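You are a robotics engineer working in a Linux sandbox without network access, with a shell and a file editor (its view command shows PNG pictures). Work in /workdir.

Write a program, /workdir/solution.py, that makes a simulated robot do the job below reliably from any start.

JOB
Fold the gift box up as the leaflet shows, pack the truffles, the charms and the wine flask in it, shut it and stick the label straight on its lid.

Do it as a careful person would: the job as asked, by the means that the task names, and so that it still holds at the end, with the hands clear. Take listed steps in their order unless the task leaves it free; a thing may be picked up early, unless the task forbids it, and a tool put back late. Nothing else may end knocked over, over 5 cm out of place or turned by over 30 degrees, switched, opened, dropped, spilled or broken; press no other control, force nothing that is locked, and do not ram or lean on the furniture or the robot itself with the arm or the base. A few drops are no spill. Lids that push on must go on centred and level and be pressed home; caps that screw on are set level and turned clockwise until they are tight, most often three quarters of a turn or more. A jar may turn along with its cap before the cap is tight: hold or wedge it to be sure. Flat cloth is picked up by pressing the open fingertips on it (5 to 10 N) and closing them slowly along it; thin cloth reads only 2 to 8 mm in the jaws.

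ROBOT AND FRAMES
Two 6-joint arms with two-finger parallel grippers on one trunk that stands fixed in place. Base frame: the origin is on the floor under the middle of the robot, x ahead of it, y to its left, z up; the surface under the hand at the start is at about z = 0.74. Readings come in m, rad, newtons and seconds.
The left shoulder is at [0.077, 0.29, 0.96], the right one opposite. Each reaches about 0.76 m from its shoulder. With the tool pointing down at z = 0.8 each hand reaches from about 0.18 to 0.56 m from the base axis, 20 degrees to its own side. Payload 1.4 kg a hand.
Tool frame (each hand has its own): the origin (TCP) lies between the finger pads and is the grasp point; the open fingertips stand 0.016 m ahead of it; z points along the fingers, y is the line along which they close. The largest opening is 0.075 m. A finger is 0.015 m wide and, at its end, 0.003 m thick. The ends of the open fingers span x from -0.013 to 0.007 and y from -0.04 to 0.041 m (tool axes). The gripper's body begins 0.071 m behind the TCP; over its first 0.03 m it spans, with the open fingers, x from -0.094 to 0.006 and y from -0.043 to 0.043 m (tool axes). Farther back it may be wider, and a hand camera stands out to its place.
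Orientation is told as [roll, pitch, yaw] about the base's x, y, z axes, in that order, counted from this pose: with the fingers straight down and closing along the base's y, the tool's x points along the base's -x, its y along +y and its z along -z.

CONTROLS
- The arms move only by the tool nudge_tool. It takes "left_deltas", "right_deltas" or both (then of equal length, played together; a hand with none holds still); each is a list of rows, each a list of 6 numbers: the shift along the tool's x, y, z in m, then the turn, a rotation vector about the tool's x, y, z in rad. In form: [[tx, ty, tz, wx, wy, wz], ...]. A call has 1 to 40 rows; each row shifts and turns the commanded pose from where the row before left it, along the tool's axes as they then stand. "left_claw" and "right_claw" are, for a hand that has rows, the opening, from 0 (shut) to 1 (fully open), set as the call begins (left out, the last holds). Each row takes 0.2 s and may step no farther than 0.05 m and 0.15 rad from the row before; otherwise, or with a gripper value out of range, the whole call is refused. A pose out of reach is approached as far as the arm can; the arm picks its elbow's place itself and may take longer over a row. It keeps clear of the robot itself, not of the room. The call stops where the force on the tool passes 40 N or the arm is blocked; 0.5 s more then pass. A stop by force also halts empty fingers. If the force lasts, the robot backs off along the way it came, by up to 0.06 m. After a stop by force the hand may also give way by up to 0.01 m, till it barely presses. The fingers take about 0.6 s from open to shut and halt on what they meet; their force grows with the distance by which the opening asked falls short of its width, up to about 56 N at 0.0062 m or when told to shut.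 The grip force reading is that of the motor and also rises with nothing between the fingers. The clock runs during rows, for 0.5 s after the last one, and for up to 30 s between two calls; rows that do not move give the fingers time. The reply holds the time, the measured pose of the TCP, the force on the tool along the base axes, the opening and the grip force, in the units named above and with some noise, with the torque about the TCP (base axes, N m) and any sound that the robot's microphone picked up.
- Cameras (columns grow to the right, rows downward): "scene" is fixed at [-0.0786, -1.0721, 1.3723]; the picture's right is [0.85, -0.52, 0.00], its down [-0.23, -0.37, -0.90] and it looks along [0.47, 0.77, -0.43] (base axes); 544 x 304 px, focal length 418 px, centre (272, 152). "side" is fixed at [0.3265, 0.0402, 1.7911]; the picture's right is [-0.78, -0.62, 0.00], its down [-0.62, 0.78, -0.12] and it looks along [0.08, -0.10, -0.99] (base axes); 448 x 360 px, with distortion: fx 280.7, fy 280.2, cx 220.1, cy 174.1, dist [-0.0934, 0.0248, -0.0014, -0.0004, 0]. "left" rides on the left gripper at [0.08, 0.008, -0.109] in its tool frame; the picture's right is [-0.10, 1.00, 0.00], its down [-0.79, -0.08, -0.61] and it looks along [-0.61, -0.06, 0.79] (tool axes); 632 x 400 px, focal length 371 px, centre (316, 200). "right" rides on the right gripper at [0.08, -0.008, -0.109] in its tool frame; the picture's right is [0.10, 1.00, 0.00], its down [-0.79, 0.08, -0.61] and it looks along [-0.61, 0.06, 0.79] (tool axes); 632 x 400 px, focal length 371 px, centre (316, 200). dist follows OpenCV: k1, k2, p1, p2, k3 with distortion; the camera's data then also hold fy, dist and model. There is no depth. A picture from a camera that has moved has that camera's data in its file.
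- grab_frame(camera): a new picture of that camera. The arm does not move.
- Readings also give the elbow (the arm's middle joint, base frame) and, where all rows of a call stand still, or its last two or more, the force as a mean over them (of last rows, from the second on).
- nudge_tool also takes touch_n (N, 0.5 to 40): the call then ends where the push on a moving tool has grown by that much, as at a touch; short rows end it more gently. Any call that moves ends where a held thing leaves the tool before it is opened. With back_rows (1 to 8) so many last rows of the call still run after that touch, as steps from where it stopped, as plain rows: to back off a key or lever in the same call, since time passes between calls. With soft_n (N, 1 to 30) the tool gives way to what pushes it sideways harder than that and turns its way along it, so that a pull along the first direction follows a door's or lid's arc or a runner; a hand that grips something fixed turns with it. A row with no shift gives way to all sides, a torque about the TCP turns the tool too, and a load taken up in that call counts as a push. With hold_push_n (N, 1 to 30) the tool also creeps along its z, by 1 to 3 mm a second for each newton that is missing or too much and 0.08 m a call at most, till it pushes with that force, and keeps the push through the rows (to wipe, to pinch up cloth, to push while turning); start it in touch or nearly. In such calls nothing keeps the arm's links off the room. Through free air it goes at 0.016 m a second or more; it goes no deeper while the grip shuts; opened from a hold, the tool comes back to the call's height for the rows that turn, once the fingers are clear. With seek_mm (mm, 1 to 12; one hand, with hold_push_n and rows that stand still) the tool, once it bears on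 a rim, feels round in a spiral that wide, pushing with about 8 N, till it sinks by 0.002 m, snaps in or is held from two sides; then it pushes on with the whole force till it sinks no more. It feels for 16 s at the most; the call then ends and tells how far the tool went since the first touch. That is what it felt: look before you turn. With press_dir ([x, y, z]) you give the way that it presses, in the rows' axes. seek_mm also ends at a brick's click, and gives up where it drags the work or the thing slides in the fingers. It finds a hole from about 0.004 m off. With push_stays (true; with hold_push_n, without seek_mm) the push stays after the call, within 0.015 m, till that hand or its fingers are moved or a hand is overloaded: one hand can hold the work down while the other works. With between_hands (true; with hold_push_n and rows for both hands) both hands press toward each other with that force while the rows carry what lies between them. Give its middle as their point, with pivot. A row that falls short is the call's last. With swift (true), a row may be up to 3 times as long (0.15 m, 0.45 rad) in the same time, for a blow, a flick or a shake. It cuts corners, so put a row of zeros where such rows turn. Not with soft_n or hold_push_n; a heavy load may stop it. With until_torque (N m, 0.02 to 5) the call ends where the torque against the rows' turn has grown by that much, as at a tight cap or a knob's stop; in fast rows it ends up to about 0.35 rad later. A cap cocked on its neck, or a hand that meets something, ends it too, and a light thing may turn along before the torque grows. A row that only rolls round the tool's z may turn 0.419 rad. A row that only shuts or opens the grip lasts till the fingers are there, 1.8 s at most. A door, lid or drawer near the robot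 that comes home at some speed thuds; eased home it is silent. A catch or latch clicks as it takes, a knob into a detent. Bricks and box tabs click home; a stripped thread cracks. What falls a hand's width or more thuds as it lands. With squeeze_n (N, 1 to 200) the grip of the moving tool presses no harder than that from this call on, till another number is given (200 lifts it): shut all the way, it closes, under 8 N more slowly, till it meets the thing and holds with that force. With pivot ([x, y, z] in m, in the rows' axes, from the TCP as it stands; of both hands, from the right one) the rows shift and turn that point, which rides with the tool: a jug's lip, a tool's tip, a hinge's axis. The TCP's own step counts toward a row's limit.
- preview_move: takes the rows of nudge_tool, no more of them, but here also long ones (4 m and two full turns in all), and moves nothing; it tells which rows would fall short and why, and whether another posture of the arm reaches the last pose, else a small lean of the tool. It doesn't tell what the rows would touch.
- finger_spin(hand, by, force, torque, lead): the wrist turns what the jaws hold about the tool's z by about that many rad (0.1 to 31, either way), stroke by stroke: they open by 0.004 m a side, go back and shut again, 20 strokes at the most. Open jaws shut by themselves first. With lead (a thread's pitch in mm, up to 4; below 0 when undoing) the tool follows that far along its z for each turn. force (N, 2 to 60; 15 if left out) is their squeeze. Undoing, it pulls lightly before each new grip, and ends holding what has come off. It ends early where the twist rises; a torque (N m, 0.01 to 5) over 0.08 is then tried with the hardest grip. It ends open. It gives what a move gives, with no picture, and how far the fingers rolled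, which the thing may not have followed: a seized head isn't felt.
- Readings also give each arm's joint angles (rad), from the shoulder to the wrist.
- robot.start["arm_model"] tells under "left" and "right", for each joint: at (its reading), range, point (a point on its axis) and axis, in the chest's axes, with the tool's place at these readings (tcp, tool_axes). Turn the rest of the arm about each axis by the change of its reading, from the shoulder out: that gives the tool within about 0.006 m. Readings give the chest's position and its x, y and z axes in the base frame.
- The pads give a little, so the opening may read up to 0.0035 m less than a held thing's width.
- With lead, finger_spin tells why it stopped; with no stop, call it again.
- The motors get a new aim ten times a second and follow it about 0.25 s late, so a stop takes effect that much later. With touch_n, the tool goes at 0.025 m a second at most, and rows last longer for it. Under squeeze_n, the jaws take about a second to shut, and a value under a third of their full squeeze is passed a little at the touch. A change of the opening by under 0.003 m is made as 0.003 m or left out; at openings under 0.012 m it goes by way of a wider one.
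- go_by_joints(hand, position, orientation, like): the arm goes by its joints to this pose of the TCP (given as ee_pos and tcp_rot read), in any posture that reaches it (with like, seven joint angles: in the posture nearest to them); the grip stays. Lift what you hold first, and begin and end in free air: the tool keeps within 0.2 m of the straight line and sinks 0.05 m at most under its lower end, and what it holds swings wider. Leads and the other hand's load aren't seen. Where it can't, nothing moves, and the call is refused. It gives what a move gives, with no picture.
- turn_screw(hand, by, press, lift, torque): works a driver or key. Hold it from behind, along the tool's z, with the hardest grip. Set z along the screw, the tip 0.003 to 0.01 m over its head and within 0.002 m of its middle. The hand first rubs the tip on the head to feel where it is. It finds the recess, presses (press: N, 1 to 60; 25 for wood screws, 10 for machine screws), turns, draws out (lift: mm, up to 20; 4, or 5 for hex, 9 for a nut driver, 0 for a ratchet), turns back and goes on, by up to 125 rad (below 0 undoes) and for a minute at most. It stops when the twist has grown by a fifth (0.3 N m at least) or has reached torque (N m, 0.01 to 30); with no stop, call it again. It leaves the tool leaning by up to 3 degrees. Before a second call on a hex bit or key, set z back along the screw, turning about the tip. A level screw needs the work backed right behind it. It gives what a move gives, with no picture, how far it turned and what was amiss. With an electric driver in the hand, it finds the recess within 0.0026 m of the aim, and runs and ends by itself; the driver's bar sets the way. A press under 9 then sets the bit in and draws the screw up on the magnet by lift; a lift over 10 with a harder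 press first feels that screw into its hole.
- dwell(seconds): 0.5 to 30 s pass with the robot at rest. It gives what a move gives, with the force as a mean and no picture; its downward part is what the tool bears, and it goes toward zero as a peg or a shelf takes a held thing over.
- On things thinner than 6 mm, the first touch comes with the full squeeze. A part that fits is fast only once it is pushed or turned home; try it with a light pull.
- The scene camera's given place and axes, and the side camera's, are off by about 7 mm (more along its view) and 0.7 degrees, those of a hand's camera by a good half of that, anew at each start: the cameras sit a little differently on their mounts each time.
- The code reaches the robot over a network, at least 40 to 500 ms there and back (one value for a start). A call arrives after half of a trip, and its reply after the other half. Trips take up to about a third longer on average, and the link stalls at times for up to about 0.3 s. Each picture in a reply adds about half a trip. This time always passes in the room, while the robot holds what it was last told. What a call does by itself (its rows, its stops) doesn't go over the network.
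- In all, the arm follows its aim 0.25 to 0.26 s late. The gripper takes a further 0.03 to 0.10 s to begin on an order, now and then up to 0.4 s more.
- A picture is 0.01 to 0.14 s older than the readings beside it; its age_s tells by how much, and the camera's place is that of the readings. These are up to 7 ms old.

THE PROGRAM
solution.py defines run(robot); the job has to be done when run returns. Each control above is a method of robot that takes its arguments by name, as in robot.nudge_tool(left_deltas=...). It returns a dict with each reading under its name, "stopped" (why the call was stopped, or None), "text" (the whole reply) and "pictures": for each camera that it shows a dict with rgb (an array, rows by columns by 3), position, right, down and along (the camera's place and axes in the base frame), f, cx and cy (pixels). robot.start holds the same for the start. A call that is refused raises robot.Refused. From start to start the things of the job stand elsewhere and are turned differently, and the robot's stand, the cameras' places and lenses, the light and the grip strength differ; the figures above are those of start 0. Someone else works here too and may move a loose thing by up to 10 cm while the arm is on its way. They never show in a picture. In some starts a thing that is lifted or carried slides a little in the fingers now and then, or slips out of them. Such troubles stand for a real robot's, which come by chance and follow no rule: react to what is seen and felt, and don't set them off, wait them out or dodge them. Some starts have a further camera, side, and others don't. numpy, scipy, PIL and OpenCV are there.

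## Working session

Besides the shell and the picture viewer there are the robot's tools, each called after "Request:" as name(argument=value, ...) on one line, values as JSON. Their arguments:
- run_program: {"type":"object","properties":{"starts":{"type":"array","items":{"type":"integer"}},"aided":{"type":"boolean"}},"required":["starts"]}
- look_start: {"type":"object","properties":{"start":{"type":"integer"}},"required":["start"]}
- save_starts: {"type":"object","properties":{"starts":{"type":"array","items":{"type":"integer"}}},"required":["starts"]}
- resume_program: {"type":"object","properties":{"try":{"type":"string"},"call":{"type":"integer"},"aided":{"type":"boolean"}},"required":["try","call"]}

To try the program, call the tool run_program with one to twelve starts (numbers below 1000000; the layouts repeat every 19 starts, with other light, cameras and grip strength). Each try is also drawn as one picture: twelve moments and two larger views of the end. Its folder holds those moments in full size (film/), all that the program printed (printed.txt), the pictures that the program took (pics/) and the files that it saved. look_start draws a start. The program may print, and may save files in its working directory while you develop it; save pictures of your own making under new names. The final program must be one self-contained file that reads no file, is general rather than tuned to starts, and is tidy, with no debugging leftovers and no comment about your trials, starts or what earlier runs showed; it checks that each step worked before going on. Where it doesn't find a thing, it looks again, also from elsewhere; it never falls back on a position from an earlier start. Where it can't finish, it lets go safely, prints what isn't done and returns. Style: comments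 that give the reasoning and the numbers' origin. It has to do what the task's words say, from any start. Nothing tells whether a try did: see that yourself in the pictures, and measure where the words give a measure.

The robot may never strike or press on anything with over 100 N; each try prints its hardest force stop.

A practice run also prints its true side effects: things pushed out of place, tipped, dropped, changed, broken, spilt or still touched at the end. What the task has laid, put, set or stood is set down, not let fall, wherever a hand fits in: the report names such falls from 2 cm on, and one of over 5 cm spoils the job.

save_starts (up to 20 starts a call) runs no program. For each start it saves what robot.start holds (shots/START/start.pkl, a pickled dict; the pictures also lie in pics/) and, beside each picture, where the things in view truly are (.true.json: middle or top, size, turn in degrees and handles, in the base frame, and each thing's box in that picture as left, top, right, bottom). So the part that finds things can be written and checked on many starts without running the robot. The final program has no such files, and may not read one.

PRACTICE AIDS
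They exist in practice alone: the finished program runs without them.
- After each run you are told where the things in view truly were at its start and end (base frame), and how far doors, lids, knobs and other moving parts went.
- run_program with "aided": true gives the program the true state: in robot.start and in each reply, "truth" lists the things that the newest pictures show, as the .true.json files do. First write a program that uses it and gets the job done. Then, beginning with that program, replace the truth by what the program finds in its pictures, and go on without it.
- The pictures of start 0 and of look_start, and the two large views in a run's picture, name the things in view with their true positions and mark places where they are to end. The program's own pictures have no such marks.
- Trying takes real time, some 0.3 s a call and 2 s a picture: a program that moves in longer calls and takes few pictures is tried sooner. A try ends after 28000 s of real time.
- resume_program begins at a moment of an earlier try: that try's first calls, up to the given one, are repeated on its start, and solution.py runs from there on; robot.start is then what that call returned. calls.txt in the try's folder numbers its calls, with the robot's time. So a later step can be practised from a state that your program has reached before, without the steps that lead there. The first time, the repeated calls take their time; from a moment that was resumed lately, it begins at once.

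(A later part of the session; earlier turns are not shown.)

```bash
cd /workdir && cat src/d_worker.py src/x_dev.py dev/h1.py
```

```text
# ---------------------------------------------------------------- eye and hand together

class Worker(Rig):
    """Keeps track of where the box is, and moves the hands in its frame."""

    def __init__(self, robot):
        super().__init__(robot)
        self.box = Thing(PANELS, red_card)
        self.scene = camera_pose(robot.start["pictures"]["scene"])
        self.obstacles = []             # hulls that hide the box from the scene camera
        self.holds = {}                 # side: the box frame that a holding hand keeps to
        for arm in self.arm.values():
            arm.mount = inv(arm.read) @ camera_pose(robot.start["pictures"][arm.name])

    # ------------------------------------------------------------ moving

    def frame(self, side):
        """A hand that holds the box must not follow each new estimate, or it would drag it."""
        return self.holds.get(side, self.box.frame)

    def go(self, side, ways, opening=None, frame=None, **options):
        self.both({side: ways}, None if opening is None else {side: opening}, frame, **options)

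    def both(self, paths, opening=None, frame=None, **options):
        paths = {s: [way.within(self.frame(s) if frame is None else frame) for way in path]
                 for s, path in paths.items()}
        why = self.play(paths, opening, **options)
        if why:
            raise Trouble(why)

    def wait(self, seconds):
        self.call("dwell", seconds=seconds)

    def parked(self, side):
        """Out of the other arm's way, over the tray or the feeder (base frame)."""
        return Way(attitude(-45 * side, 0, 15 * side), (310, 330 * side, TABLE_Z + 170))

    def park(self, side):
        self.go(side, [self.parked(side)], frame=np.eye(4))

    def touch(self, side, R, xy, height=0.0, point=TIP, force=10.0):
        """Presses on something of known height, and corrects the arm's height by it."""
        arm = self.arm[side]
        for _ in range(4):
            self.go(side, [Way(R, (*xy, height + 4), point, step=12),
                           Way(R, (*xy, height), point, (0, 0, -force), step=4, rest=2)])
            T = arm.true()
            low = apply(T, lowest(T[:3, :3], arm.width))[2] - TABLE_Z
            push = max(arm.felt[2], 0)
            # The links bend by 0.13 mm a newton, which the motors don't read.
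            arm.shift[2] += height - low - 0.13 * push + (push < 4)
            if push >= 4:
                return
        raise Trouble("the fingers don't find the table")

    # ------------------------------------------------------------ looking

    def view(self, side, picture=None, doubt=None):
        """A picture from a hand's camera, or with side None from the scene camera."""
        name = NAME.get(side, "scene")
        picture = picture or self.robot.grab_frame(camera=name)["pictures"][name]
        if side is None:
            view = View(picture, self.scene, self.box.frame[:3, 3], doubt or (2.0, 0.2))
            view.hide([SHELF, *self.obstacles], 2)
        else:
            arm = self.arm[side]
            T = pose(None, -arm.shift) @ arm.true()
            view = View(picture, T @ arm.mount, apply(T, TIP), doubt or (4.0, 0.7))
            view.hide([apply(T, hull) for hull in hand_hulls(arm.width)[:-2]], 6)
        for s, arm in self.arm.items():
            if s != side:
                view.hide(robot_hulls(arm), 2 if side is None else 8)
        return view

    def settle(self, side, view):
        """Takes over what a fit has found of the error in a hand's place."""
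        arm = self.arm[side]
        arm.correct(view.pivot - apply(arm.true(), TIP))

    def calibrate(self):
        """Finds the blank, and from several views of it the errors of joints and cameras."""
        pictures = self.robot.start["pictures"]
        self.box.frame = planar(370, -40, 0)
        views = [self.view(s, pictures[NAME[s]], (12, 4)) for s in NAME]
        views += [self.view(None, pictures["scene"], (10, 0.8))]
        self.box.search(views, 190, 54, 12)
        self.both({s: [self.parked(s)] for s in NAME}, frame=np.eye(4))
        for _ in range(3):
            scene = self.view(None, doubt=(10, 0.8))
            self.box.search([scene], 110, 30)
            self.box.fit([scene], (30, 10), reaches=(8, 6, 4, 3, 3))
            guess, sights = self.box.frame, []
            for s in NAME:
                self.sight_blank(s, guess, sights)
            enough = all(sum(sight[0] == s for sight in sights) >= 3 for s in NAME)
            if enough and self.solve_offsets(guess, sights) < 7:
                break
        else:
            raise Trouble("the views of the blank don't agree")
        scene = self.view(None, doubt=(12, 0.8))
        self.box.fit([scene], (0.5, 0.2), reaches=(10, 8, 6, 4, 3, 3))
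        self.scene = scene.T

    def sight_blank(self, s, guess, sights):
        """Adds four views from one hand: its readings and its camera's pose over the blank."""
        arm, places = self.arm[s], []
        frame = planar(np.clip(guess[0, 3], 290, 400), guess[1, 3], yaw_of(guess) / 2)
        for x, y, z, yaw, lean_x, lean_y in (
                (-30, 110, 190, -60, 8, 0), (-30, 0, 170, 0, 10, 0), (-35, 110, 110, -10, 5, 25),
                (-10, 130, 100, -85, 0, 0)):
            R = attitude(s * yaw, lean_x, s * lean_y)
            self.go(s, [Way(R, (x, s * y, z), (0, 0, 0), rest=3)], OPENING, frame)
            view, known = self.view(s, doubt=(15, 5)), self.box.frame
            places.append(camera_place(view, arm.mount, arm.width))
            for span in (70, 40, 40):
                self.box.search([view], span, 12)
                if self.box.fit([view], (30, 10), reaches=(45, 35, 25, 16, 10, 6, 4, 3, 3)) > 0.8:
                    sights.append((s, arm.q, arm.read, inv(self.box.frame) @ view.T))
                    self.solve_offsets(guess, sights)
                    break
            else:
                self.box.frame = known
        places = [place for place in places if place is not None]
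        if places:
            arm.mount[:3, 3] = np.median(places, axis=0)
        self.park(s)

    def solve_offsets(self, guess, sights):
        """The joint offsets and the blank's pose that explain the views; gives the worst miss."""

        def unpack(x):
            offsets = {LEFT: np.radians(x[:6]), RIGHT: np.radians(x[6:12])}
            return offsets, pose(None, (*x[12:14], 0)) @ guess @ pose(turn_z(x[14]))

        def misses(x):
            offsets, blank = unpack(x)
            rows = []
            for s, q, read, camera in sights:
                chain, mount = self.arm[s].chain, self.arm[s].mount
                E = (inv(blank @ camera @ inv(mount)) @ chain.forward(q + offsets[s])[0]
                     @ inv(chain.forward(q)[0]) @ read)
                rows.append(np.r_[E[:3, 3], np.degrees(logm(E[:3, :3])) / 0.45])
            return np.array(rows)

        # Offsets are of some 1.7 degrees; the scene camera places the blank within 10 mm.
        prior = np.r_[[1.7] * 12, 10, 10, 1.0]
        x = least_squares(lambda x: np.r_[misses(x).ravel(), x / prior], np.zeros(15)).x
        offsets, self.box.frame = unpack(x)
        for s, arm in self.arm.items():
            arm.offsets = offsets[s]
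            arm.rebase(arm.told)
        return np.abs(misses(x)).max()

import pickle,sys,io,time
np.set_printoptions(precision=1,floatmode='fixed',suppress=True,linewidth=170)
LOG=open('dbg.txt','w')
def dbg(*a): print(*a,file=LOG,flush=True)
SHORT={'front wall':('F','front'),'back wall':('B','back'),'lid':('L','lid'),'tuck flap':('T','tuck')}
for s_ in NAME:
    for n_,k_,p_ in(('front ear','fe','front ear'),('back ear','be','back ear'),('outer wall','o','outer'),('wall top','t','top'),('inner wall','i','inner'),('lid wing','w','wing')): SHORT[NAME[s_]+' '+n_]=(NAME[s_][0]+k_,(p_,s_))
CODE={v[1]:v[0] for v in SHORT.values()}
def xyy(T): return np.array([T[0,3],T[1,3],yaw_of(T)])
def tframe(t,z=TABLE_Z): return planar(t['centre'][0]*1e3,t['centre'][1]*1e3,(t['yaw']+270)%360-180,z)
class _P(pickle.Pickler):
    def persistent_id(s,o):
        if (isinstance(o,type) or type(o).__name__=='function') and globals().get(getattr(o,'__name__',None)) is o: return o.__name__
def dump(o,f): _P(open(f,'wb')).dump(o)
def undump(f,G=None):
    class U(pickle.Unpickler):
        def persistent_load(s,n): return (G or globals())[n]
    return U(open(f,'rb')).load()
def jpg(p): return dict(p,rgb=cv2.imencode('.png',np.asarray(p['rgb']))[1])
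class Hooks:
    base=0;nview=0;keep=True
    def init_dev(s): s.truth={};s.note(s.robot.start)
    def note(s,r):
        for t in r.get('truth') or []: s.truth[t['name']]=dict(t,seen=r.get('time_s'))
        s.now=r.get('time_s') or getattr(s,'now',0)
    def tang(s): return {SHORT[n[9:]][1]:t['now'] for n,t in s.truth.items() if n[9:] in SHORT}
    def ttext(s):
        o=['%s=%.0f'%(CODE[k],v) for k,v in s.tang().items() if abs(v)>1.9];t=s.truth.get('gift box')
        return ' '.join(sorted(o))+(' box(%.0f %.0f y%.0f t%.0f)'%(*xyy(tframe(t)),t['tilt']) if t else '')
    def call(s,tool,**k):
        r=super().call(tool,**k);s.reply=r;s.note(r)
        ex=[l for l in r['text'].split('\n') if l and not l.startswith(('left_','right_','chest','time_s','left joints','right joints','stops so far'))]
        if ex and tool!='grab_frame': dbg('   !!',' '.join(ex)[:200])
        return r
    def view(s,side,picture=None,doubt=None):
        name=NAME.get(side,'scene')
        if not picture: r=s.robot.grab_frame(camera=name);s.note(r);picture=r['pictures'][name]
        if s.keep: s.nview+=1;dump(dict(side=side,pic=jpg(picture),state=s.state(),tag=getattr(s,'stage','')),'view%03d.pkl'%s.nview)
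        return super().view(side,picture,doubt)
    def state(s): return {k:v for k,v in s.__dict__.items() if k not in('robot','reply')}
    def save(s,name):
        dump(s.state(),name+'.pkl');dbg('SAVED',name,'call',s.base+s.robot._n-1,'t=%.0f'%s.now)
class Dev(Hooks,Worker):
    def solve_offsets(s,G,S): w=super().solve_offsets(G,S);s.ww=getattr(s,'ww',[])+[int(round(w))];return w
def label_att(psi,pitch,side=1):
    z=np.array([cosd(psi),sind(psi),0]);x=-side*np.array([-sind(psi),cosd(psi),0]);return expm([0,np.radians(pitch),0])@np.c_[x,np.cross(z,x),z]
def run(robot):
    try: main(robot)
    except Trouble as e: dbg('TROUBLE',e)
def main(robot):
    g=Dev(robot);g.init_dev()
    g.stage='cal';g.calibrate()
    dbg(g.ww,'box err',xyy(g.box.frame)-xyy(tframe(g.truth['gift box'])),*[np.degrees(a.offsets) for a in g.arm.values()],*[a.mount[:3,3] for a in g.arm.values()]);g.save('cal')
    g.stage='park';g.view(1);g.view(-1)
    t=g.truth['truffles'];T=tframe(t);L=tframe(g.truth['label'],815);I=np.eye(4)
    g.stage='far';g.both({1:[Way(attitude(-90),(min(T[0,3],430),T[1,3]-30,TABLE_Z+190),rest=2)],-1:[Way(attitude(0),(min(L[0,3],450)-30,L[1,3],815+100),rest=2)]},frame=I);g.view(1);g.view(-1)
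    g.stage='near';W=tframe(g.truth['wine flask']);W=planar(W[0,3],W[1,3],(yaw_of(W))%180-90)
    g.play({1:[Way(attitude(-90,-8),(0,0,90),rest=2).within(W)],-1:[Way(attitude(45,-20),(-40,0,110)).within(L),Way(label_att(0,55),(-65,0,50),rest=2).within(L)]},{-1:36});g.view(1);g.view(-1)
    g.stage='near2';g.play({1:[Way(attitude(-90),(0,0,60),rest=2).within(T)]});g.view(1)
    if abs(g.truth['gift box']['centre'][0]-.268)<.003:
        g.park(-1)
        for lean,w,yaw in((4,40,0),(17,40,0),(17,40,-30)):
            R=turn_z(yaw)@attitude(-90,-lean);pad=(0,-w/2,16);g.go(1,[Way(R,(300,20,TABLE_Z+40),pad)],w,I);a=g.arm[1];P=[a.told,a.command(Way(R,(300,20,TABLE_Z),pad))]
            P+=[a.command(Way(R,(x,20,TABLE_Z),pad)) for x in range(260,119,-5)]
            dbg(lean,yaw,robot.preview_move(left_deltas=g._rows(P))['text'][:330])
```

```bash
cd /workdir && cat dev/steps.py; cat dev/g6.py dev/g7.py
```

```text
GY=62

def lift_front(g,s,N=9,F=21):
    H=attitude(s*50,11,-s*37);hc=lowest(H);hp=(-3,s*12,1.5);w=40;pad=(0,-s*w/2,16);Y=s*48
    R=attitude(-90*s,-4,0)
    g.go('',{-s:[Way(H,(0,-s*70,120),hc),Way(H,(*hp[:2],20),hc)],s:[Way(R,(-136,Y+s*80,150),pad),Way(R,(-136,Y,20),pad)]},None,opening={-s:0,s:w})
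    g.touch(-s,H,hp[:2],1.5,hc);g.rebox()
    g.go(None,{s:[Way(R,(-135,Y,15),pad)],-s:[Way(H,hp,hc,force=(0,0,-F))]},None)
    g.touch(s,R,(-135,Y),0,pad,7)
    g.go('sl',s,[Way(R,(-135,Y,0),pad,(0,0,-4)),Way(R,(-125,Y,0),pad,(3,0,-4),step=4,rest=1)])
    g.go('in',{s:[Way(R,(-127.5,Y,0),pad,(N*k,0,-3)) for k in(.5,.67,.84,1)],-s:[Way(H,hp,hc,force=(-.65*N*k,0,-F)) for k in(.4,.6,.8,1)]},None)
    def at(th,z,lean,N,up=0): return Way(attitude(-90*s,-lean,0),(-56.5-71*cosd(th)+(71*sind(th)-z)*np.tan(np.radians(lean)),Y,z),pad,(N,0,up))
    g.go('up',s,[at(th,71*sind(th),4+th/3,N,min(th/4,2)) for th in(3,6,9,12,15,18,21,24,27)])
    g.go('back',{s:[at(27,33,15,4),at(24,32,16,0),Way(attitude(-90*s,-17,0),(-134,Y,25),pad),Way(attitude(-90*s,-17,0),(-134,Y,4),pad,step=9)],-s:[Way(H,hp,hc,force=(-k,0,-17)) for k in(3,0,0,0)]},None)
    g.touch(s,attitude(-90*s,-17,0),(-133,Y),0,pad,6)
    g.go('in2',{s:[at(4,1,17,k) for k in(1,3,5,6)],-s:[Way(H,hp,hc,force=(-k,0,-17)) for k in(1,2,3,4)]},None)
    g.go('up',s,[at(th,71*sind(th)-4,17,6,2) for th in(8,12,17,22,27)])
    g.go('up',{s:[at(th,71*sind(th)-d,18,n,1) for th,d,n in((33,4,5.5),(40,5,5),(47,8,4),(54,13,3.5),(62,22,3))],-s:[Way(H,hp,hc,force=(-k,0,-17)) for k in(4,3,3,2,2)]},None)
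    G=grasp(s,-18);p=(-56.5-28*cosd(72),s*GY,28*sind(72))
    g.go('fork',{s:[Way(G,p,step=8,rest=1)],-s:[Way(H,hp,hc,force=(0,0,-12))]},None,opening={s:20})
    g.go('grip',s,[Way(G,p,rest=3)],opening=0)
    g.go('',-s,[Way(H,(10,-s*70,100),hc)])
    if g.ang['F']<50: raise Abort
def grasp(s,lam): return expm([0,np.radians(lam),0])@attitude(-90*s,0,s*30)
def carry(g,s,B):
    g.B=B
    def at(lam,z): return Way(grasp(s,lam),(-56.5+28*sind(lam),s*GY,z+28*cosd(lam)),step=15,rest=2)
    g.go('carry',s,[at(-15,3)]);g.go('down',s,[at(-5,0)]);g.snap();g.rebox()
def flip(g,s,top=143,dw=6):
    H=attitude(s*90,20,-s*40);hc=lowest(H);hp=(112,-s*82,1.5);Y=s*GY
    g.go('',-s,[Way(H,(117,-s*130,90),hc),Way(H,(*hp[:2],15),hc)]);g.touch(-s,H,hp[:2],1.5,hc)
    g.go('hold',-s,[Way(H,hp,hc,(0,0,-19))])
    def at(th,Fr=0,Ft=0):
        lam=min(th/3-5,8);u=np.array([-cosd(th),0,sind(th)]);t=np.array([sind(th),0,cosd(th)])
        return Way(grasp(s,lam),np.array([56.5,Y,1])+113*u+27*np.array([sind(lam),0,cosd(lam)]),force=Ft*t-Fr*u,step=12)
    for ths in((5,10,15,20,25,30),(36,42,48,54,60,66),(72,78,84,90,96,102)): g.go('f%d'%ths[-1],s,[at(th,min(th/10,10),3) for th in ths])
    g.go('off',-s,[Way(H,(150,-s*140,70),hc)]);g.go('off',-s,[Way(attitude(s*45,-10,-s*20),(130,-s*270,190),hc)])
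    for ths in((110,116,122),(128,134,top)): g.go('f%d'%ths[-1],s,[at(th,10 if th<120 else 7,3) for th in ths])
    g.call("dwell",seconds=dw)
    g.snap()
    for ths in((130,120,110,100,90),(80,70,60,50,40,30,20,10,0)): g.go('b%d'%ths[-1],s,[at(th,3 if th>60 else 0,-1) for th in ths])
    g.snap()
def over_front(g,s,Y=48):
    def at(lam,F=0): return Way(grasp(s,lam),(-56.5+28*sind(lam),s*Y,1+28*cosd(lam)),force=(0,0,-F),step=10)
    g.go('ov',s,[at(0,4),at(30,5),at(46,5)]);g.go('ov',s,[at(20,5),at(0,10)])
def back_ear(g,h,top=138,locked=False):
    def at(ph,wall,yaw,lx,ly,gap=4,F=0,r=26):
        T=panel_poses({'back':87 if locked else wall,('back ear',h):ph})['back ear',h];return Way(attitude(h*yaw,lx,h*ly),apply(T,(56.5+r,h*128,-gap)),force=F*T[:3,2],step=8)
    w=at(0,55,10,0,49,16)
    g.go('',h,[Way(w.R,w.p+[0,h*70,70]),w],opening=0)
    for a in((0,70,10,0,49,4,1),(0,90,10,0,49,4,2),(30,90,25,-5,47,4,3),(60,90,42,-12,43,4,2),(90,90,55,-17,40,4,2),(115,88,60,-20,40,4,2),(top,84,60,-22,40,4,2)): g.go('be%d'%a[0] if a[0] in(90,top) else None,h,at(*a))
    g.call('dwell',seconds=4)
    w=at(90,85,55,-17,40,12);g.go('',h,[w,Way(w.R,w.p+[-10,h*70,70],step=20)]);g.snap()
def front_ear(g,h,top=144):
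    def at(ph,yaw,lx,ly,gap=4,F=0):
        T=panel_poses({'front':90,('front ear',h):ph})['front ear',h];return Way(attitude(h*yaw,lx,h*ly),apply(T,(-56.5-42,h*126,-gap)),force=F*T[:3,2],step=8)
    w=at(0,-70,-10,25,15)
    g.go('',h,[Way(w.R,w.p+[0,h*50,90]),w],opening=0)
    for a in((0,-70,-10,25,4,2),(22,-65,-12,25,4,3),(45,-60,-14,25,4,3),(68,-55,-12,27,4,2),(90,-50,-10,30,4,2),(115,-50,-8,33,4,2),(top,-50,-8,38,4,2)): g.go('fe%d'%a[0] if a[0]==top else None,h,at(*a))
    g.call('dwell',seconds=4);w=at(85,-50,-10,30,12);g.go('',h,[at(110,-50,-8,33),w,Way(w.R,w.p+[0,h*50,80],step=20)]);g.snap()
def hold(s,th=0,F=10,Y=62,side=0):
    lam=0;return Way(grasp(s,lam),(56.5-113*cosd(th),s*Y,28+113*sind(th)),force=(0,side,-F),step=15)

def side_raise(g,h,X=-15,top=78,second=False):
    s=-h;w=65;pad=(0,h*w/2,16)
    def at(th,r,ly,F=0): return Way(attitude(0,0,h*ly),(X,h*(93.4+r*cosd(th)+1.5*sind(th)),1.5+r*sind(th)-1.5*cosd(th)),pad,F*np.array([0,-h*sind(th),cosd(th)]),step=12)
    R=attitude(0,0,h*48);c=np.array([0,s*93,0]);Q=expm([np.radians(h*4.5),0,0]);up=hold(s,8,0).within(pose(Q,c-Q@c))
    low=[hold(s,2,0),hold(s,0,12)]
    if second: Q=expm([np.radians(h*5),0,0]);up=wall_hold(s,0,1).within(pose(Q,c-Q@c));low=[wall_hold(s,0),wall_hold(s,8)]
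    g.go('tilt',{s:[up],h:[Way(R,(X,h*255,90),pad)]},None,opening={h:w})
    g.go('under',h,[Way(R,(X,h*253,10),pad),Way(R,(X,h*220,10),pad,step=8)])
    g.go('lower',{s:low,h:[at(7,125,48),at(12,122,48,.5)]},None)
    for a in((20,112,48,1),(30,102,48,2),(45,97,45,2),(60,95,38,2),(top,95,30,2)): g.go('o%d'%a[0],h,at(*a))
    g.call('dwell',seconds=3)
    g.go('out',h,[at(55,97,40),at(35,105,48),at(25,135,48),at(22,165,48),at(45,200,40)])
def hold2(h,F=8,dz=0): return Way(attitude(-90*h,0,h*28),(-56.5,h*56,45+dz),force=(0,0,-F),step=15)
def handover(g,h):
    s=-h;w=hold2(h,0);up=-w.R[:,2]
    g.go('',h,[Way(w.R,w.p+[0,h*40,110]),Way(w.R,w.p+up*50),w],opening=26)
    g.go('grip',h,[Way(w.R,w.p,rest=3)],opening=0)
    a=hold(s,0,0);g.go('rel',s,[Way(a.R,a.p,rest=2)],opening=24);g.go('',s,[Way(a.R,a.p+[0,s*15,60]),Way(a.R,a.p+[0,s*100,90])])

def double(g,s,F=16):
    R=attitude(90*s,0,s*63);pt=(-13.7,s*39,6.8)
    def at(X,z,Y=97,f=(0,0,0),step=15,rest=0): return Way(R,(X,s*Y,z),pt,f,step,rest)
    g.go('',s,[at(20,190,150,step=40),at(58,190,112,step=40)],opening=75)
    g.go('in',s,[at(55,130,110),at(42,74,100)]);g.go('push',s,[at(0,72),at(-22,72,f=(-1.5,0,0),step=8)])
    g.go('land',s,[at(-22,62,f=(-2,0,-3),step=3),at(-22,62,f=(-4,0,-F),step=3,rest=2)])
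def side_roll2(g,h,X=-36,lx=-7):
    def up(th,r,ly,F=0): return Way(attitude(0,lx,h*ly),(X,h*(93.4+r*cosd(th)+5*sind(th)),1.5+r*sind(th)-5*cosd(th)),force=F*np.array([0,-h*sind(th),cosd(th)]),step=12)
    g.go('',h,[up(45,200,40),up(20,170,40),up(22,128,40)],opening=0)
    g.go('o',h,[up(*a) for a in((45,126,40,1),(60,124,36,1.5),(75,122,28,1.5),(90,120,22,2))])
    w=75;tip=(0,-h*(w/2+1.5),16)
    def at(ps,r,ly,F=0,pt=tip):
        n=np.array([0,-h*sind(ps),cosd(ps)]);return Way(attitude(0,lx,h*ly),np.array([X,h*(90+r*cosd(ps)),72+r*sind(ps)])-3*n,pt,F*n,step=10)
    a=at(100,50,20,2);g.go('sh',h,[Way(a.R,a.p+[0,h*2,0],tip)]);g.go('open',h,[Way(a.R,a.p,tip,rest=2)],opening=w)
    for a in((110,45,20,3),(130,42,18,3),(150,42,15,3),(170,42,12,3),(190,48,8,3),(210,54,4,3)): g.go('i%d'%a[0],h,at(*a))

def lock(g,h,X=-24):
    R=attitude(0,-7,0)
    for wd in(55,40,25): g.go('p%d'%wd,h,[Way(R,(X,h*(min(95-wd/2,90)),38),rest=1)],opening=wd)
    g.go('sq',h,[Way(R,(X,h*88,38),rest=3)],opening=0)
    g.go('sq',h,[Way(R,(X,h*90,38),rest=3)],opening=0,squeeze_n=18)
    g.go('dn',h,[Way(R,(X,h*90,10),force=(0,0,-20),step=4,rest=1)])
    g.go('hold',h,[wall_hold(h,0)],opening=0,squeeze_n=200)
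def wall_hold(h,F=6,dz=0,X=-24): return Way(attitude(0,-7,0),(X,h*90,10+dz),force=(0,0,-F),step=15,rest=2)
def dhold(s,z,F,X=-22,fx=-4,Y=97,step=3): return Way(attitude(90*s,0,s*63),(X,s*Y,z),(-13.7,s*39,6.8),(fx,0,-F),step)
def seat(g,h):
    R=attitude(-90*h,-5,0)
    g.go('',h,[Way(R,(-5,h*87,100)),Way(R,(-5,h*87,80),rest=1)],opening=50)
    g.go('seat',h,[Way(R,(-5,h*87,75),force=(0,0,-14),step=3,rest=2)]);g.go('',h,[Way(R,(-5,h*87,110))])
LIDB=89
def wing_grip(s,ph,lam=50,back=0,F=0,u=192,v=120,lid=0):
    T=panel_poses({'back':LIDB,'lid':lid,('wing',s):ph})['wing',s];z=np.array([-cosd(lam),-s*sind(lam),0]);x=np.array([-sind(lam),s*cosd(lam),0])
    return Way(T[:3,:3]@np.c_[x,np.cross(z,x),z],apply(T,np.array([u,s*v,1])-back*z),force=(0,0,-F),step=20)
def wing_at(h,ph,yaw,lx,ly,gap=4,F=0):
    T=panel_poses({'back':LIDB,('wing',h):ph})['wing',h];return Way(attitude(h*yaw,lx,h*ly),apply(T,(192,h*130,-gap)),force=F*T[:3,2],step=9)
WING=((0,10,0,45,4,1),(30,25,-7,43,4,3),(60,42,-15,40,4,3),(90,55,-24,36,4,3),(120,60,-32,34,4,3),(148,60,-38,34,4,3))
def tuck_at(h,t,lx,gap=4,F=0):
    T=panel_poses({'back':LIDB,'tuck':t})['tuck'];return Way(attitude(0,lx,h*20),apply(T,(237+46,h*20,-gap)),force=F*T[:3,2],step=9)
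TUCK=((0,-12,6,1),(25,-15,5,4),(50,-18,4,4),(80,-22,3,4),(110,-28,4,4),(146,-35,5,4))
def unhold(g,h):
    w=wall_hold(h,0);g.go('op',h,[w],opening=26);g.go('',h,[Way(w.R,w.p+[0,0,90])])
def thing(g,n):
    for c in(None,'scene','left','right'):
        if c: g.snap(c)
        for t in g.truth:
            if t['name']==n: return t
def pack(g):
    h=1;top=3
    for n,H in(('truffles',17),('charms',16),('wine flask',20)):
      for k in range(3):
        t=thing(g,n);yaw=(t['yaw']-(90 if n=='wine flask' else 0))%180-90;box=g.B;g.B=planar(t['centre'][0]*1e3,t['centre'][1]*1e3,yaw)
        R=attitude(-90);via=Way(R,(-15,200,110)).within(inv(g.B)@box);g.go('',h,[via,Way(R,(0,0,110)),Way(R,(0,0,50),rest=1)],opening=72);g.snap('left')
        g.go('at',h,[Way(R,(0,0,8),step=12,rest=1)]);g.go('grip',h,[Way(R,(0,0,8),rest=5)],opening=0,squeeze_n=30)
        g.go('lift',h,[Way(R,(0,0,20),step=6),Way(R,(0,0,105),step=25)]);g.B=box
        if g.arm[h].width<30: continue
        g.go('',h,[Way(R,(-15,200,105),step=30),Way(R,(0,60,105),step=30),Way(R,(2,14,100),step=30,rest=1),Way(R,(2,14,top+12),step=20)]);g.go('set',h,[Way(R,(2,14,top+3),force=(0,0,-4),step=4,rest=1)])
        g.go('op',h,[Way(R,(2,14,top+4),rest=2)],opening=57,squeeze_n=200);g.go('out',h,[Way(R,(2,14,100),step=20)]);top+=H;dbg(thing(g,n));break
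def wing_hold(g,s,ph0,ph):
    w=wing_grip(s,ph0,back=60);g.go('',s,[Way(w.R,w.p+[0,s*10,30]),w,wing_grip(s,ph0)],opening=44)
    w=wing_grip(s,ph0);w.rest=3;g.go('grip',s,[w],opening=0);g.go('hold',s,[wing_grip(s,ph,F=6)])
def wing_leave(g,s,ph):
    w=wing_grip(s,ph);w.rest=2;g.go('',s,[wing_grip(s,ph)]);g.go('op',s,[w],opening=30);g.go('',s,[wing_grip(s,ph,back=70)])
def wing(g,h):
    w=wing_at(h,*WING[0][:4],16);g.go('',h,[Way(w.R,w.p+[-20,h*75,60]),Way(w.R,w.p+[0,h*45,35]),w],opening=0)
    for a in WING: g.go('w%d'%a[0],h,wing_at(h,*a))
    g.call('dwell',seconds=3);w=wing_at(h,85,55,-24,36,14);g.go('',h,[wing_at(h,*WING[4][:4]),w,Way(w.R,w.p+[-20,h*50,40],step=20)])
def tuck(g,h):
    w=tuck_at(h,0,-12,16);g.go('',h,[Way(w.R,w.p+[-40,h*90,30]),Way(w.R,w.p+[0,h*20,32]),w],opening=0)
    for a in TUCK: g.go('t%d'%a[0],h,tuck_at(h,*a))
    g.call('dwell',seconds=3);w=tuck_at(h,70,-22,20);g.go('',h,[tuck_at(h,*TUCK[4][:2]),w])
def park(g,s): g.go('',s,Way(attitude(-s*45,0,s*15),(-30,s*230,170)))

def lid_back(g,h,top=-66):
    def at(a,gap=4,F=0):
        T=panel_poses({'back':83,'lid':a})['lid'];return Way(attitude(0,-32,h*22),apply(T,(205,h*45,3+gap)),force=-F*T[:3,2],step=12)
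    g.go('',{h:[Way(at(0).R,(-10,h*110,160)),at(0,20)],-h:[wall_hold(-h,14)]},None,opening={h:0})
    for a in(-20,-45,top): g.go('lid%d'%a,h,[at(a,4,3.5)])
    g.call('dwell',seconds=2);g.go('off',h,[at(-25),at(-10,20),Way(at(0).R,(-10,h*110,160))])
def seat(g,h,F=18):
    R=attitude(-55*h,-8,h*10);lo=lowest(R)
    g.go('',h,[Way(R,(-12,h*87,100),lo),Way(R,(-12,h*87,82),lo,rest=1)],opening=0)
    g.go('seat',h,[Way(R,(-12,h*87,75),lo,force=(0,0,-F),step=3,rest=3)]);g.go('',h,[Way(R,(-12,h*87,110),lo)])
def wing_at(h,ph,yaw,lx,ly,gap=4,F=0):
    T=panel_poses({'back':LIDB,'lid':8*cosd(ph)*F/3,('wing',h):ph})['wing',h];return Way(attitude(h*yaw,lx,h*ly),apply(T,(188,h*130,-gap)),force=F*T[:3,2],step=9)
def hold3(h,F=8,dz=0): return Way(attitude(-90*h,0,h*38),(-57,h*42,48+dz),force=(0,0,-F),step=15)
def take_front(g,h,F=14):
    w=hold3(h,0);up=-w.R[:,2]
    g.go('',h,[Way(w.R,w.p+up*70+[-10,h*20,30]),Way(w.R,w.p+up*50),w],opening=30)
    g.go('grip',h,[Way(w.R,w.p,rest=3)],opening=0);g.go('hold',h,[hold3(h,F)])
def leave_front(g,h):
    w=hold3(h,0);up=-w.R[:,2];g.go('op',h,[w,Way(w.R,w.p,rest=1)]);g.go('',h,[Way(w.R,w.p,rest=1),Way(w.R,w.p+up*55,step=15),Way(w.R,w.p+up*90+[-20,h*50,20])],opening=26)
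def tuck_grip(h,lid,t,back=0,F=0,r=30):
    T=panel_poses({'back':LIDB,'lid':lid,'tuck':t})['tuck'];z=np.array([-1,0,0.]);x=np.array([0,h,0.]);n=panel_poses({'back':LIDB,'lid':lid})['lid'][:3,2]
    return Way(T[:3,:3]@np.c_[x,np.cross(z,x),z],apply(T,(237+r+back,h*38,1.5)),force=-F*n,step=12)
def tuck2(g,h,lid=-76,t=124):
    w=tuck_grip(h,0,14,45);g.go('',h,[Way(w.R,w.p+[-40,h*90,0]),w,tuck_grip(h,-3,17)],opening=50)
    w=tuck_grip(h,-3,17);w.rest=3;g.go('grip',h,[w],opening=0)
    for k in(.25,.5,.75,1): g.go('t',h,[tuck_grip(h,lid*k,17+(t-17)*k,F=4.5)])
    g.call('dwell',seconds=2);g.snap()
    w=tuck_grip(h,-42,66);g.go('rel',h,[w]);w.rest=2;g.go('op',h,[w],opening=40);w=tuck_grip(h,-42,66,50);g.go('',h,[w,Way(w.R,w.p+[-60,h*80,0])])
def tuck_side(h,lid,t,back=0,F=0,r=30,tau=25):
    P=panel_poses({'back':LIDB,'lid':lid,'tuck':t});T=P['tuck'];z=np.array([-sind(tau),-h*cosd(tau),0]);x=np.array([-cosd(tau),h*sind(tau),0])
    return Way(T[:3,:3]@np.c_[x,np.cross(z,x),z],apply(T,np.array([237+r,h*57,1.5])-back*z),force=-F*P['lid'][:3,0],step=14)
def vgrip(h,lid,t,a,r,tau=58,Y=25,F=0,back=0,w=None,far=False):
    P=panel_poses({'back':LIDB,'lid':lid,'tuck':t});A=apply(P['lid'],(237-a,h*Y,-.5));C=apply(P['tuck'],(237+r,h*Y,-.5))
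    d=np.linalg.norm(A-C);y=(A-C)/d;n=np.array([y[2],0,-y[0]]);z=n*sind(tau)-np.array([0,h,0])*cosd(tau);y=y*h
    w=d if w is None else w
    return Way(np.c_[np.cross(y,z),y,z],A-back*z,(5.5,h*w/2,16),force=-F*P['lid'][:3,0],step=12),d
def wall_hold(h,F=6,dz=0,X=-28): return Way(attitude(0,-9,0),(X,h*90,10+dz),force=(0,0,-F),step=15,rest=2)
def tuck_top(h,lid,t,back=0,F=0,r=28,tau=68,Y=40):
    P=panel_poses({'back':LIDB,'lid':lid,'tuck':t});T=P['tuck'];z=np.array([-sind(tau),-h*cosd(tau),0]);x=np.array([-cosd(tau),h*sind(tau),0])
    return Way(T[:3,:3]@np.c_[x,np.cross(z,x),z],apply(T,np.array([237+r,h*Y,1.5])-back*z),force=-F*P['lid'][:3,2],step=14)
def near_tip(h,lid,t,w,lean=0,r=45,gap=0,F=0,Y=25,out=22):
    T=panel_poses({'back':LIDB,'lid':lid,'tuck':t})['tuck']
    return Way(attitude(-90*h,0,h*out) if lean==0 else expm([0,np.radians(lean),0])@attitude(-90*h,0,h*out),apply(T,(237+r,h*Y,-.5-gap)),(5.5,-h*w/2,16),F*T[:3,2],step=10)
def hold3(h,F=8,dz=0): return Way(attitude(-90*h,0,h*42),(-57,h*46,48+dz),force=(0,0,-F),step=15)
def rehold(g,h,F=8):
    w=wall_hold(h,0);up=-w.R[:,2];g.go('',h,[Way(w.R,w.p+up*100+[-10,h*30,0]),Way(w.R,w.p+up*85),w],opening=34)
    g.go('grip',h,[w,w],opening=0);g.go('hold',h,[wall_hold(h,F)])
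def unhold(g,h):
    w=wall_hold(h,0);up=-w.R[:,2];g.go(None,h,[w]);g.go('op',h,[w,Way(w.R,w.p+up*85)],opening=28)
def pack(g):
    h=1;top=3
    for n,H in(('truffles',17),('charms',16),('wine flask',20)):
      for k in range(3):
        t=thing(g,n);yaw=(t['yaw']-(90 if n=='wine flask' else 0))%180-90;box=g.B;g.B=planar(t['centre'][0]*1e3,t['centre'][1]*1e3,yaw)
        R=attitude(-90);via=[Way(R,p,step=35) for p in((-25,150,105),(30,210,105))];M=inv(g.B)@box;g.go('',h,[v.within(M) for v in via]+[Way(R,(0,0,100)),Way(R,(0,0,50),rest=1)],opening=72)
        g.go('at',h,[Way(R,(0,0,8),step=12,rest=1)]);g.go('grip',h,[Way(R,(0,0,8),rest=5)],opening=0,squeeze_n=30)
        g.go('lift',h,[Way(R,(0,0,20),step=6),Way(R,(0,0,100),step=25)]);g.B=box
        if g.arm[h].width<30: continue
        g.go('',h,via[::-1]+[Way(R,(-15,60,105),step=30),Way(R,(-5,12,100),step=30,rest=1),Way(R,(0,10,top+12),step=20)]);g.go('set',h,[Way(R,(0,10,top+3),force=(0,0,-4),step=4,rest=1)])
        g.go('op',h,[Way(R,(0,10,top+4),rest=2)],opening=57,squeeze_n=200);g.go('out',h,[Way(R,(0,10,60),step=20),Way(R,(-8,12,100),step=20)]);top+=H;dbg(thing(g,n));g.rebox();break
def twist(g,h,lid=-42,t=94):
    w=tuck_top(h,0,10,50);g.go('',h,[Way(w.R,w.p+[-50,h*90,-20]),w,tuck_top(h,-2,12)],opening=50)
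    w=tuck_top(h,-2,12);w.rest=3;g.go('grip',h,[w],opening=0)
    for k in(.33,.67,1): g.go('t',h,[tuck_top(h,lid*k,12+(t-12)*k,F=4.5)])
    g.call('dwell',seconds=1)
    w=tuck_top(h,-12,48);g.go('rel',h,[w]);w.rest=2;g.go('op',h,[w],opening=40);g.go('',h,[tuck_top(h,-16,48,52)]);g.snap()
def seat(g,h,F=18):
    R=attitude(0,-9,0);lo=lowest(R)
    g.go('',h,[Way(R,(-30,h*89,90),lo,rest=1),Way(R,(-22,h*87,82),lo,rest=1)],opening=0)
    g.go('seat',h,[Way(R,(-22,h*87,75),lo,force=(0,0,-F),step=3,rest=3)]);g.go('',h,[Way(R,(-30,h*89,92),lo)])
def rehold(g,h,F=8,far=True):
    w=wall_hold(h,0);up=-w.R[:,2];g.go('',h,[Way(w.R,w.p+up*100+[-10,h*30,0])]*far+[Way(w.R,w.p+up*85,rest=1),w],opening=34)
    g.go('grip',h,[w,w],opening=0);g.go('hold',h,[wall_hold(h,F)])
def park(g,s): g.go('',s,Way(attitude(-s*45,0,s*15),(310,s*330,170+TABLE_Z)).within(inv(g.B)))
def rehold(g,h,F=8,far=True):
    w=wall_hold(h,0);up=-w.R[:,2];g.go('',h,[Way(attitude(-90),(-62,h*60,105)),Way(w.R,(-62,h*90,105))]*far+[Way(w.R,w.p+up*85,rest=1),w],opening=34)
    g.go('grip',h,[w,w],opening=0);g.go('hold',h,[wall_hold(h,F)])
def far_tip(h,lid,w,lean,a=40,F=0,Y=25,gap=0):
    T=panel_poses({'back':LIDB,'lid':lid})['lid']
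    return Way(expm([0,np.radians(lean),0])@attitude(-90*h,0,h*22),apply(T,(237-a,h*Y,-.5-gap)),(5.5,h*w/2,16),(0,0,-F),step=7)
def shut(g,h):
    w=near_tip(h,-12,49,55,gap=30);g.go('',h,[tuck_top(h,-14,48,68),Way(w.R,w.p+[0,0,18],w.point),w,near_tip(h,-12,49,55,gap=8)],opening=55)
    for l,t,F in((-9,55,1),(-3,70,2),(2,85,3),(3,100,4),(3,112,4)): g.go('A',h,[near_tip(h,l,t,55,F=F)])
    def V(l,t=118,F=3):
        k=np.clip(l/62,0,1);w=vgrip(h,l,t,31+8.6*k,45-5*k,68,F=F,w=41)[0];w.step=10;return w
    w=V(3,F=0);w.rest=2;g.go('V',h,[w],opening=41)
    for l in(12,25,38,48,55,62): g.go('B%d'%l,h,[V(l)])
    g.snap()
    g.go('C',h,[far_tip(h,64,50,-12,F=3)],opening=50);g.go('C',h,[far_tip(h,66,62,0,F=4)],opening=62)
    for l,F in((74,5),(82,6),(89,7),(91,10)): g.go('C%d'%l,h,[far_tip(h,l,62,3,F=F)])
    g.call('dwell',seconds=2);g.go('up',h,[far_tip(h,90,62,3,gap=6)]);g.go('up',h,[far_tip(h,90,62,3,gap=25)]);g.go('up',h,[far_tip(h,90,62,3,gap=70)]);g.call('dwell',seconds=5);g.snap();g.go('end',h,[far_tip(h,90,62,3,gap=70)])
def shut(g,h):
    w=near_tip(h,-12,49,55,gap=30);g.go('',h,[tuck_top(h,-14,48,68),Way(w.R,w.p+[0,0,18],w.point),w,near_tip(h,-12,49,55,gap=8)],opening=55)
    g.go('A',h,[near_tip(h,l,t,55,F=F) for l,t,F in((-9,55,1),(-3,70,2),(2,85,3),(3,100,3.5),(3,112,3.5))])
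    def V(l,t=116):
        w=near_tip(h,l,t,47,min(0,31-l),r=44);w.force=np.array([-.5,0,-4.5]);return w
    g.go('V',h,[V(5)],opening=47)
    for l in(15,30,45,55,62,68): g.go('B%d'%l,h,[V(l)])
    g.go('C',h,[far_tip(h,70,62,-15,46,F=4),far_tip(h,72,62,0,46,F=5)],opening=62)
    for l,F in((78,5),(84,6),(89,7),(91,10)): g.go('C%d'%l,h,[far_tip(h,l,62,3,46,F=F)])
    g.call('dwell',seconds=2)
    for gap in(6,15,70): g.go('up',h,[far_tip(h,90,62,3,46,gap=gap)])
    g.call('dwell',seconds=5);g.snap();g.go('end',h,[far_tip(h,90,62,3,46,gap=70)])
def label_att(psi,pitch,side):
    """side=+1: slope side to the left of the approach"""
    z=np.array([cosd(psi),sind(psi),0]);x=-side*np.array([-sind(psi),cosd(psi),0]);return expm([0,np.radians(pitch),0])@np.c_[x,np.cross(z,x),z]
def main(robot):
    g=Dev(robot,'cal7');s=-1;h=1
    lift_front(g,s);carry(g,s,planar(295,0,0));g.save('s2');flip(g,s);g.rebox();g.go('hold',s,hold(s));g.save('s3')
    back_ear(g,1);g.rebox();front_ear(g,1);g.rebox();g.save('s4')
    side_raise(g,h)
    g.B=planar(340,30,0);g.go('carry',s,[hold(s,1,0),hold(s,0,8)]);g.snap();g.rebox();g.save('s5')
    handover(g,h);g.go('',h,hold2(h));g.snap();g.rebox()
    front_ear(g,s);g.rebox();g.save('s6');double(g,s);g.snap();g.save('s7')
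    w=hold2(h,0);g.go('rel',h,[Way(w.R,w.p,rest=2)],opening=26);g.go('',h,[Way(w.R,w.p-60*w.R[:,2]),Way(w.R,w.p+[0,90,130])]);g.snap();g.rebox();g.save('s8')
    side_roll2(g,h)
def lab(g,tag):
    g.snap();t=thing(g,'label');dbg(tag,'label',apply(inv(g.B),np.array(t['centre'])*1e3),t['size'],t['yaw'],t['tilt'],t['foot_top_z'])
def main(robot):
    g=Dev(robot,'071_start7/s22',314);s=-1;h=1;g.B=planar(344,4,10)@pose(None,(0,-18,71.5))
    R=label_att(0,52,1);sg=1 if R[2,1]<0 else -1;lo=lambda w:(0,sg*w/2,16)
    g.go('',s,[Way(R,(10,-100,85),step=30),Way(R,(6,0,62),step=20,rest=1)]);lab(g,'over');g.snap('right')
    for z in(50,44,34,20,6): g.go('d',s,[Way(R,(-20+z*.53,0,z),step=4,rest=1)]);lab(g,'dn')
    g.save('s23')
    g.go('op',s,[Way(R,(-20,0,4),lo(14),step=3,rest=2)],opening=14);lab(g,'op');g.snap('right')
    g.go('out',s,[Way(R,(-50,0,6),lo(14),step=5),Way(R,(-60,0,40),lo(14),step=12)]);lab(g,'out');g.snap('right');g.save('s24')
    R=attitude(45,-15,0);p=lowest(R)
    for Y in(0,-22,22):
        g.go('',s,[Way(R,(34,Y,20),p),Way(R,(34,Y,4),p,step=8)],opening=0);g.go('rub',s,[Way(R,(34,Y,0),p,(0,0,-7),step=3,rest=1),Way(R,(-36,Y,0),p,(-2.5,0,-7),step=8)]);g.go('',s,[Way(R,(-36,Y,0),p),Way(R,(-36,Y,20),p)]);lab(g,'rub')
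    g.go('',s,[Way(R,(-60,-20,90),p)]);g.snap('right');park(g,s);g.snap()
```

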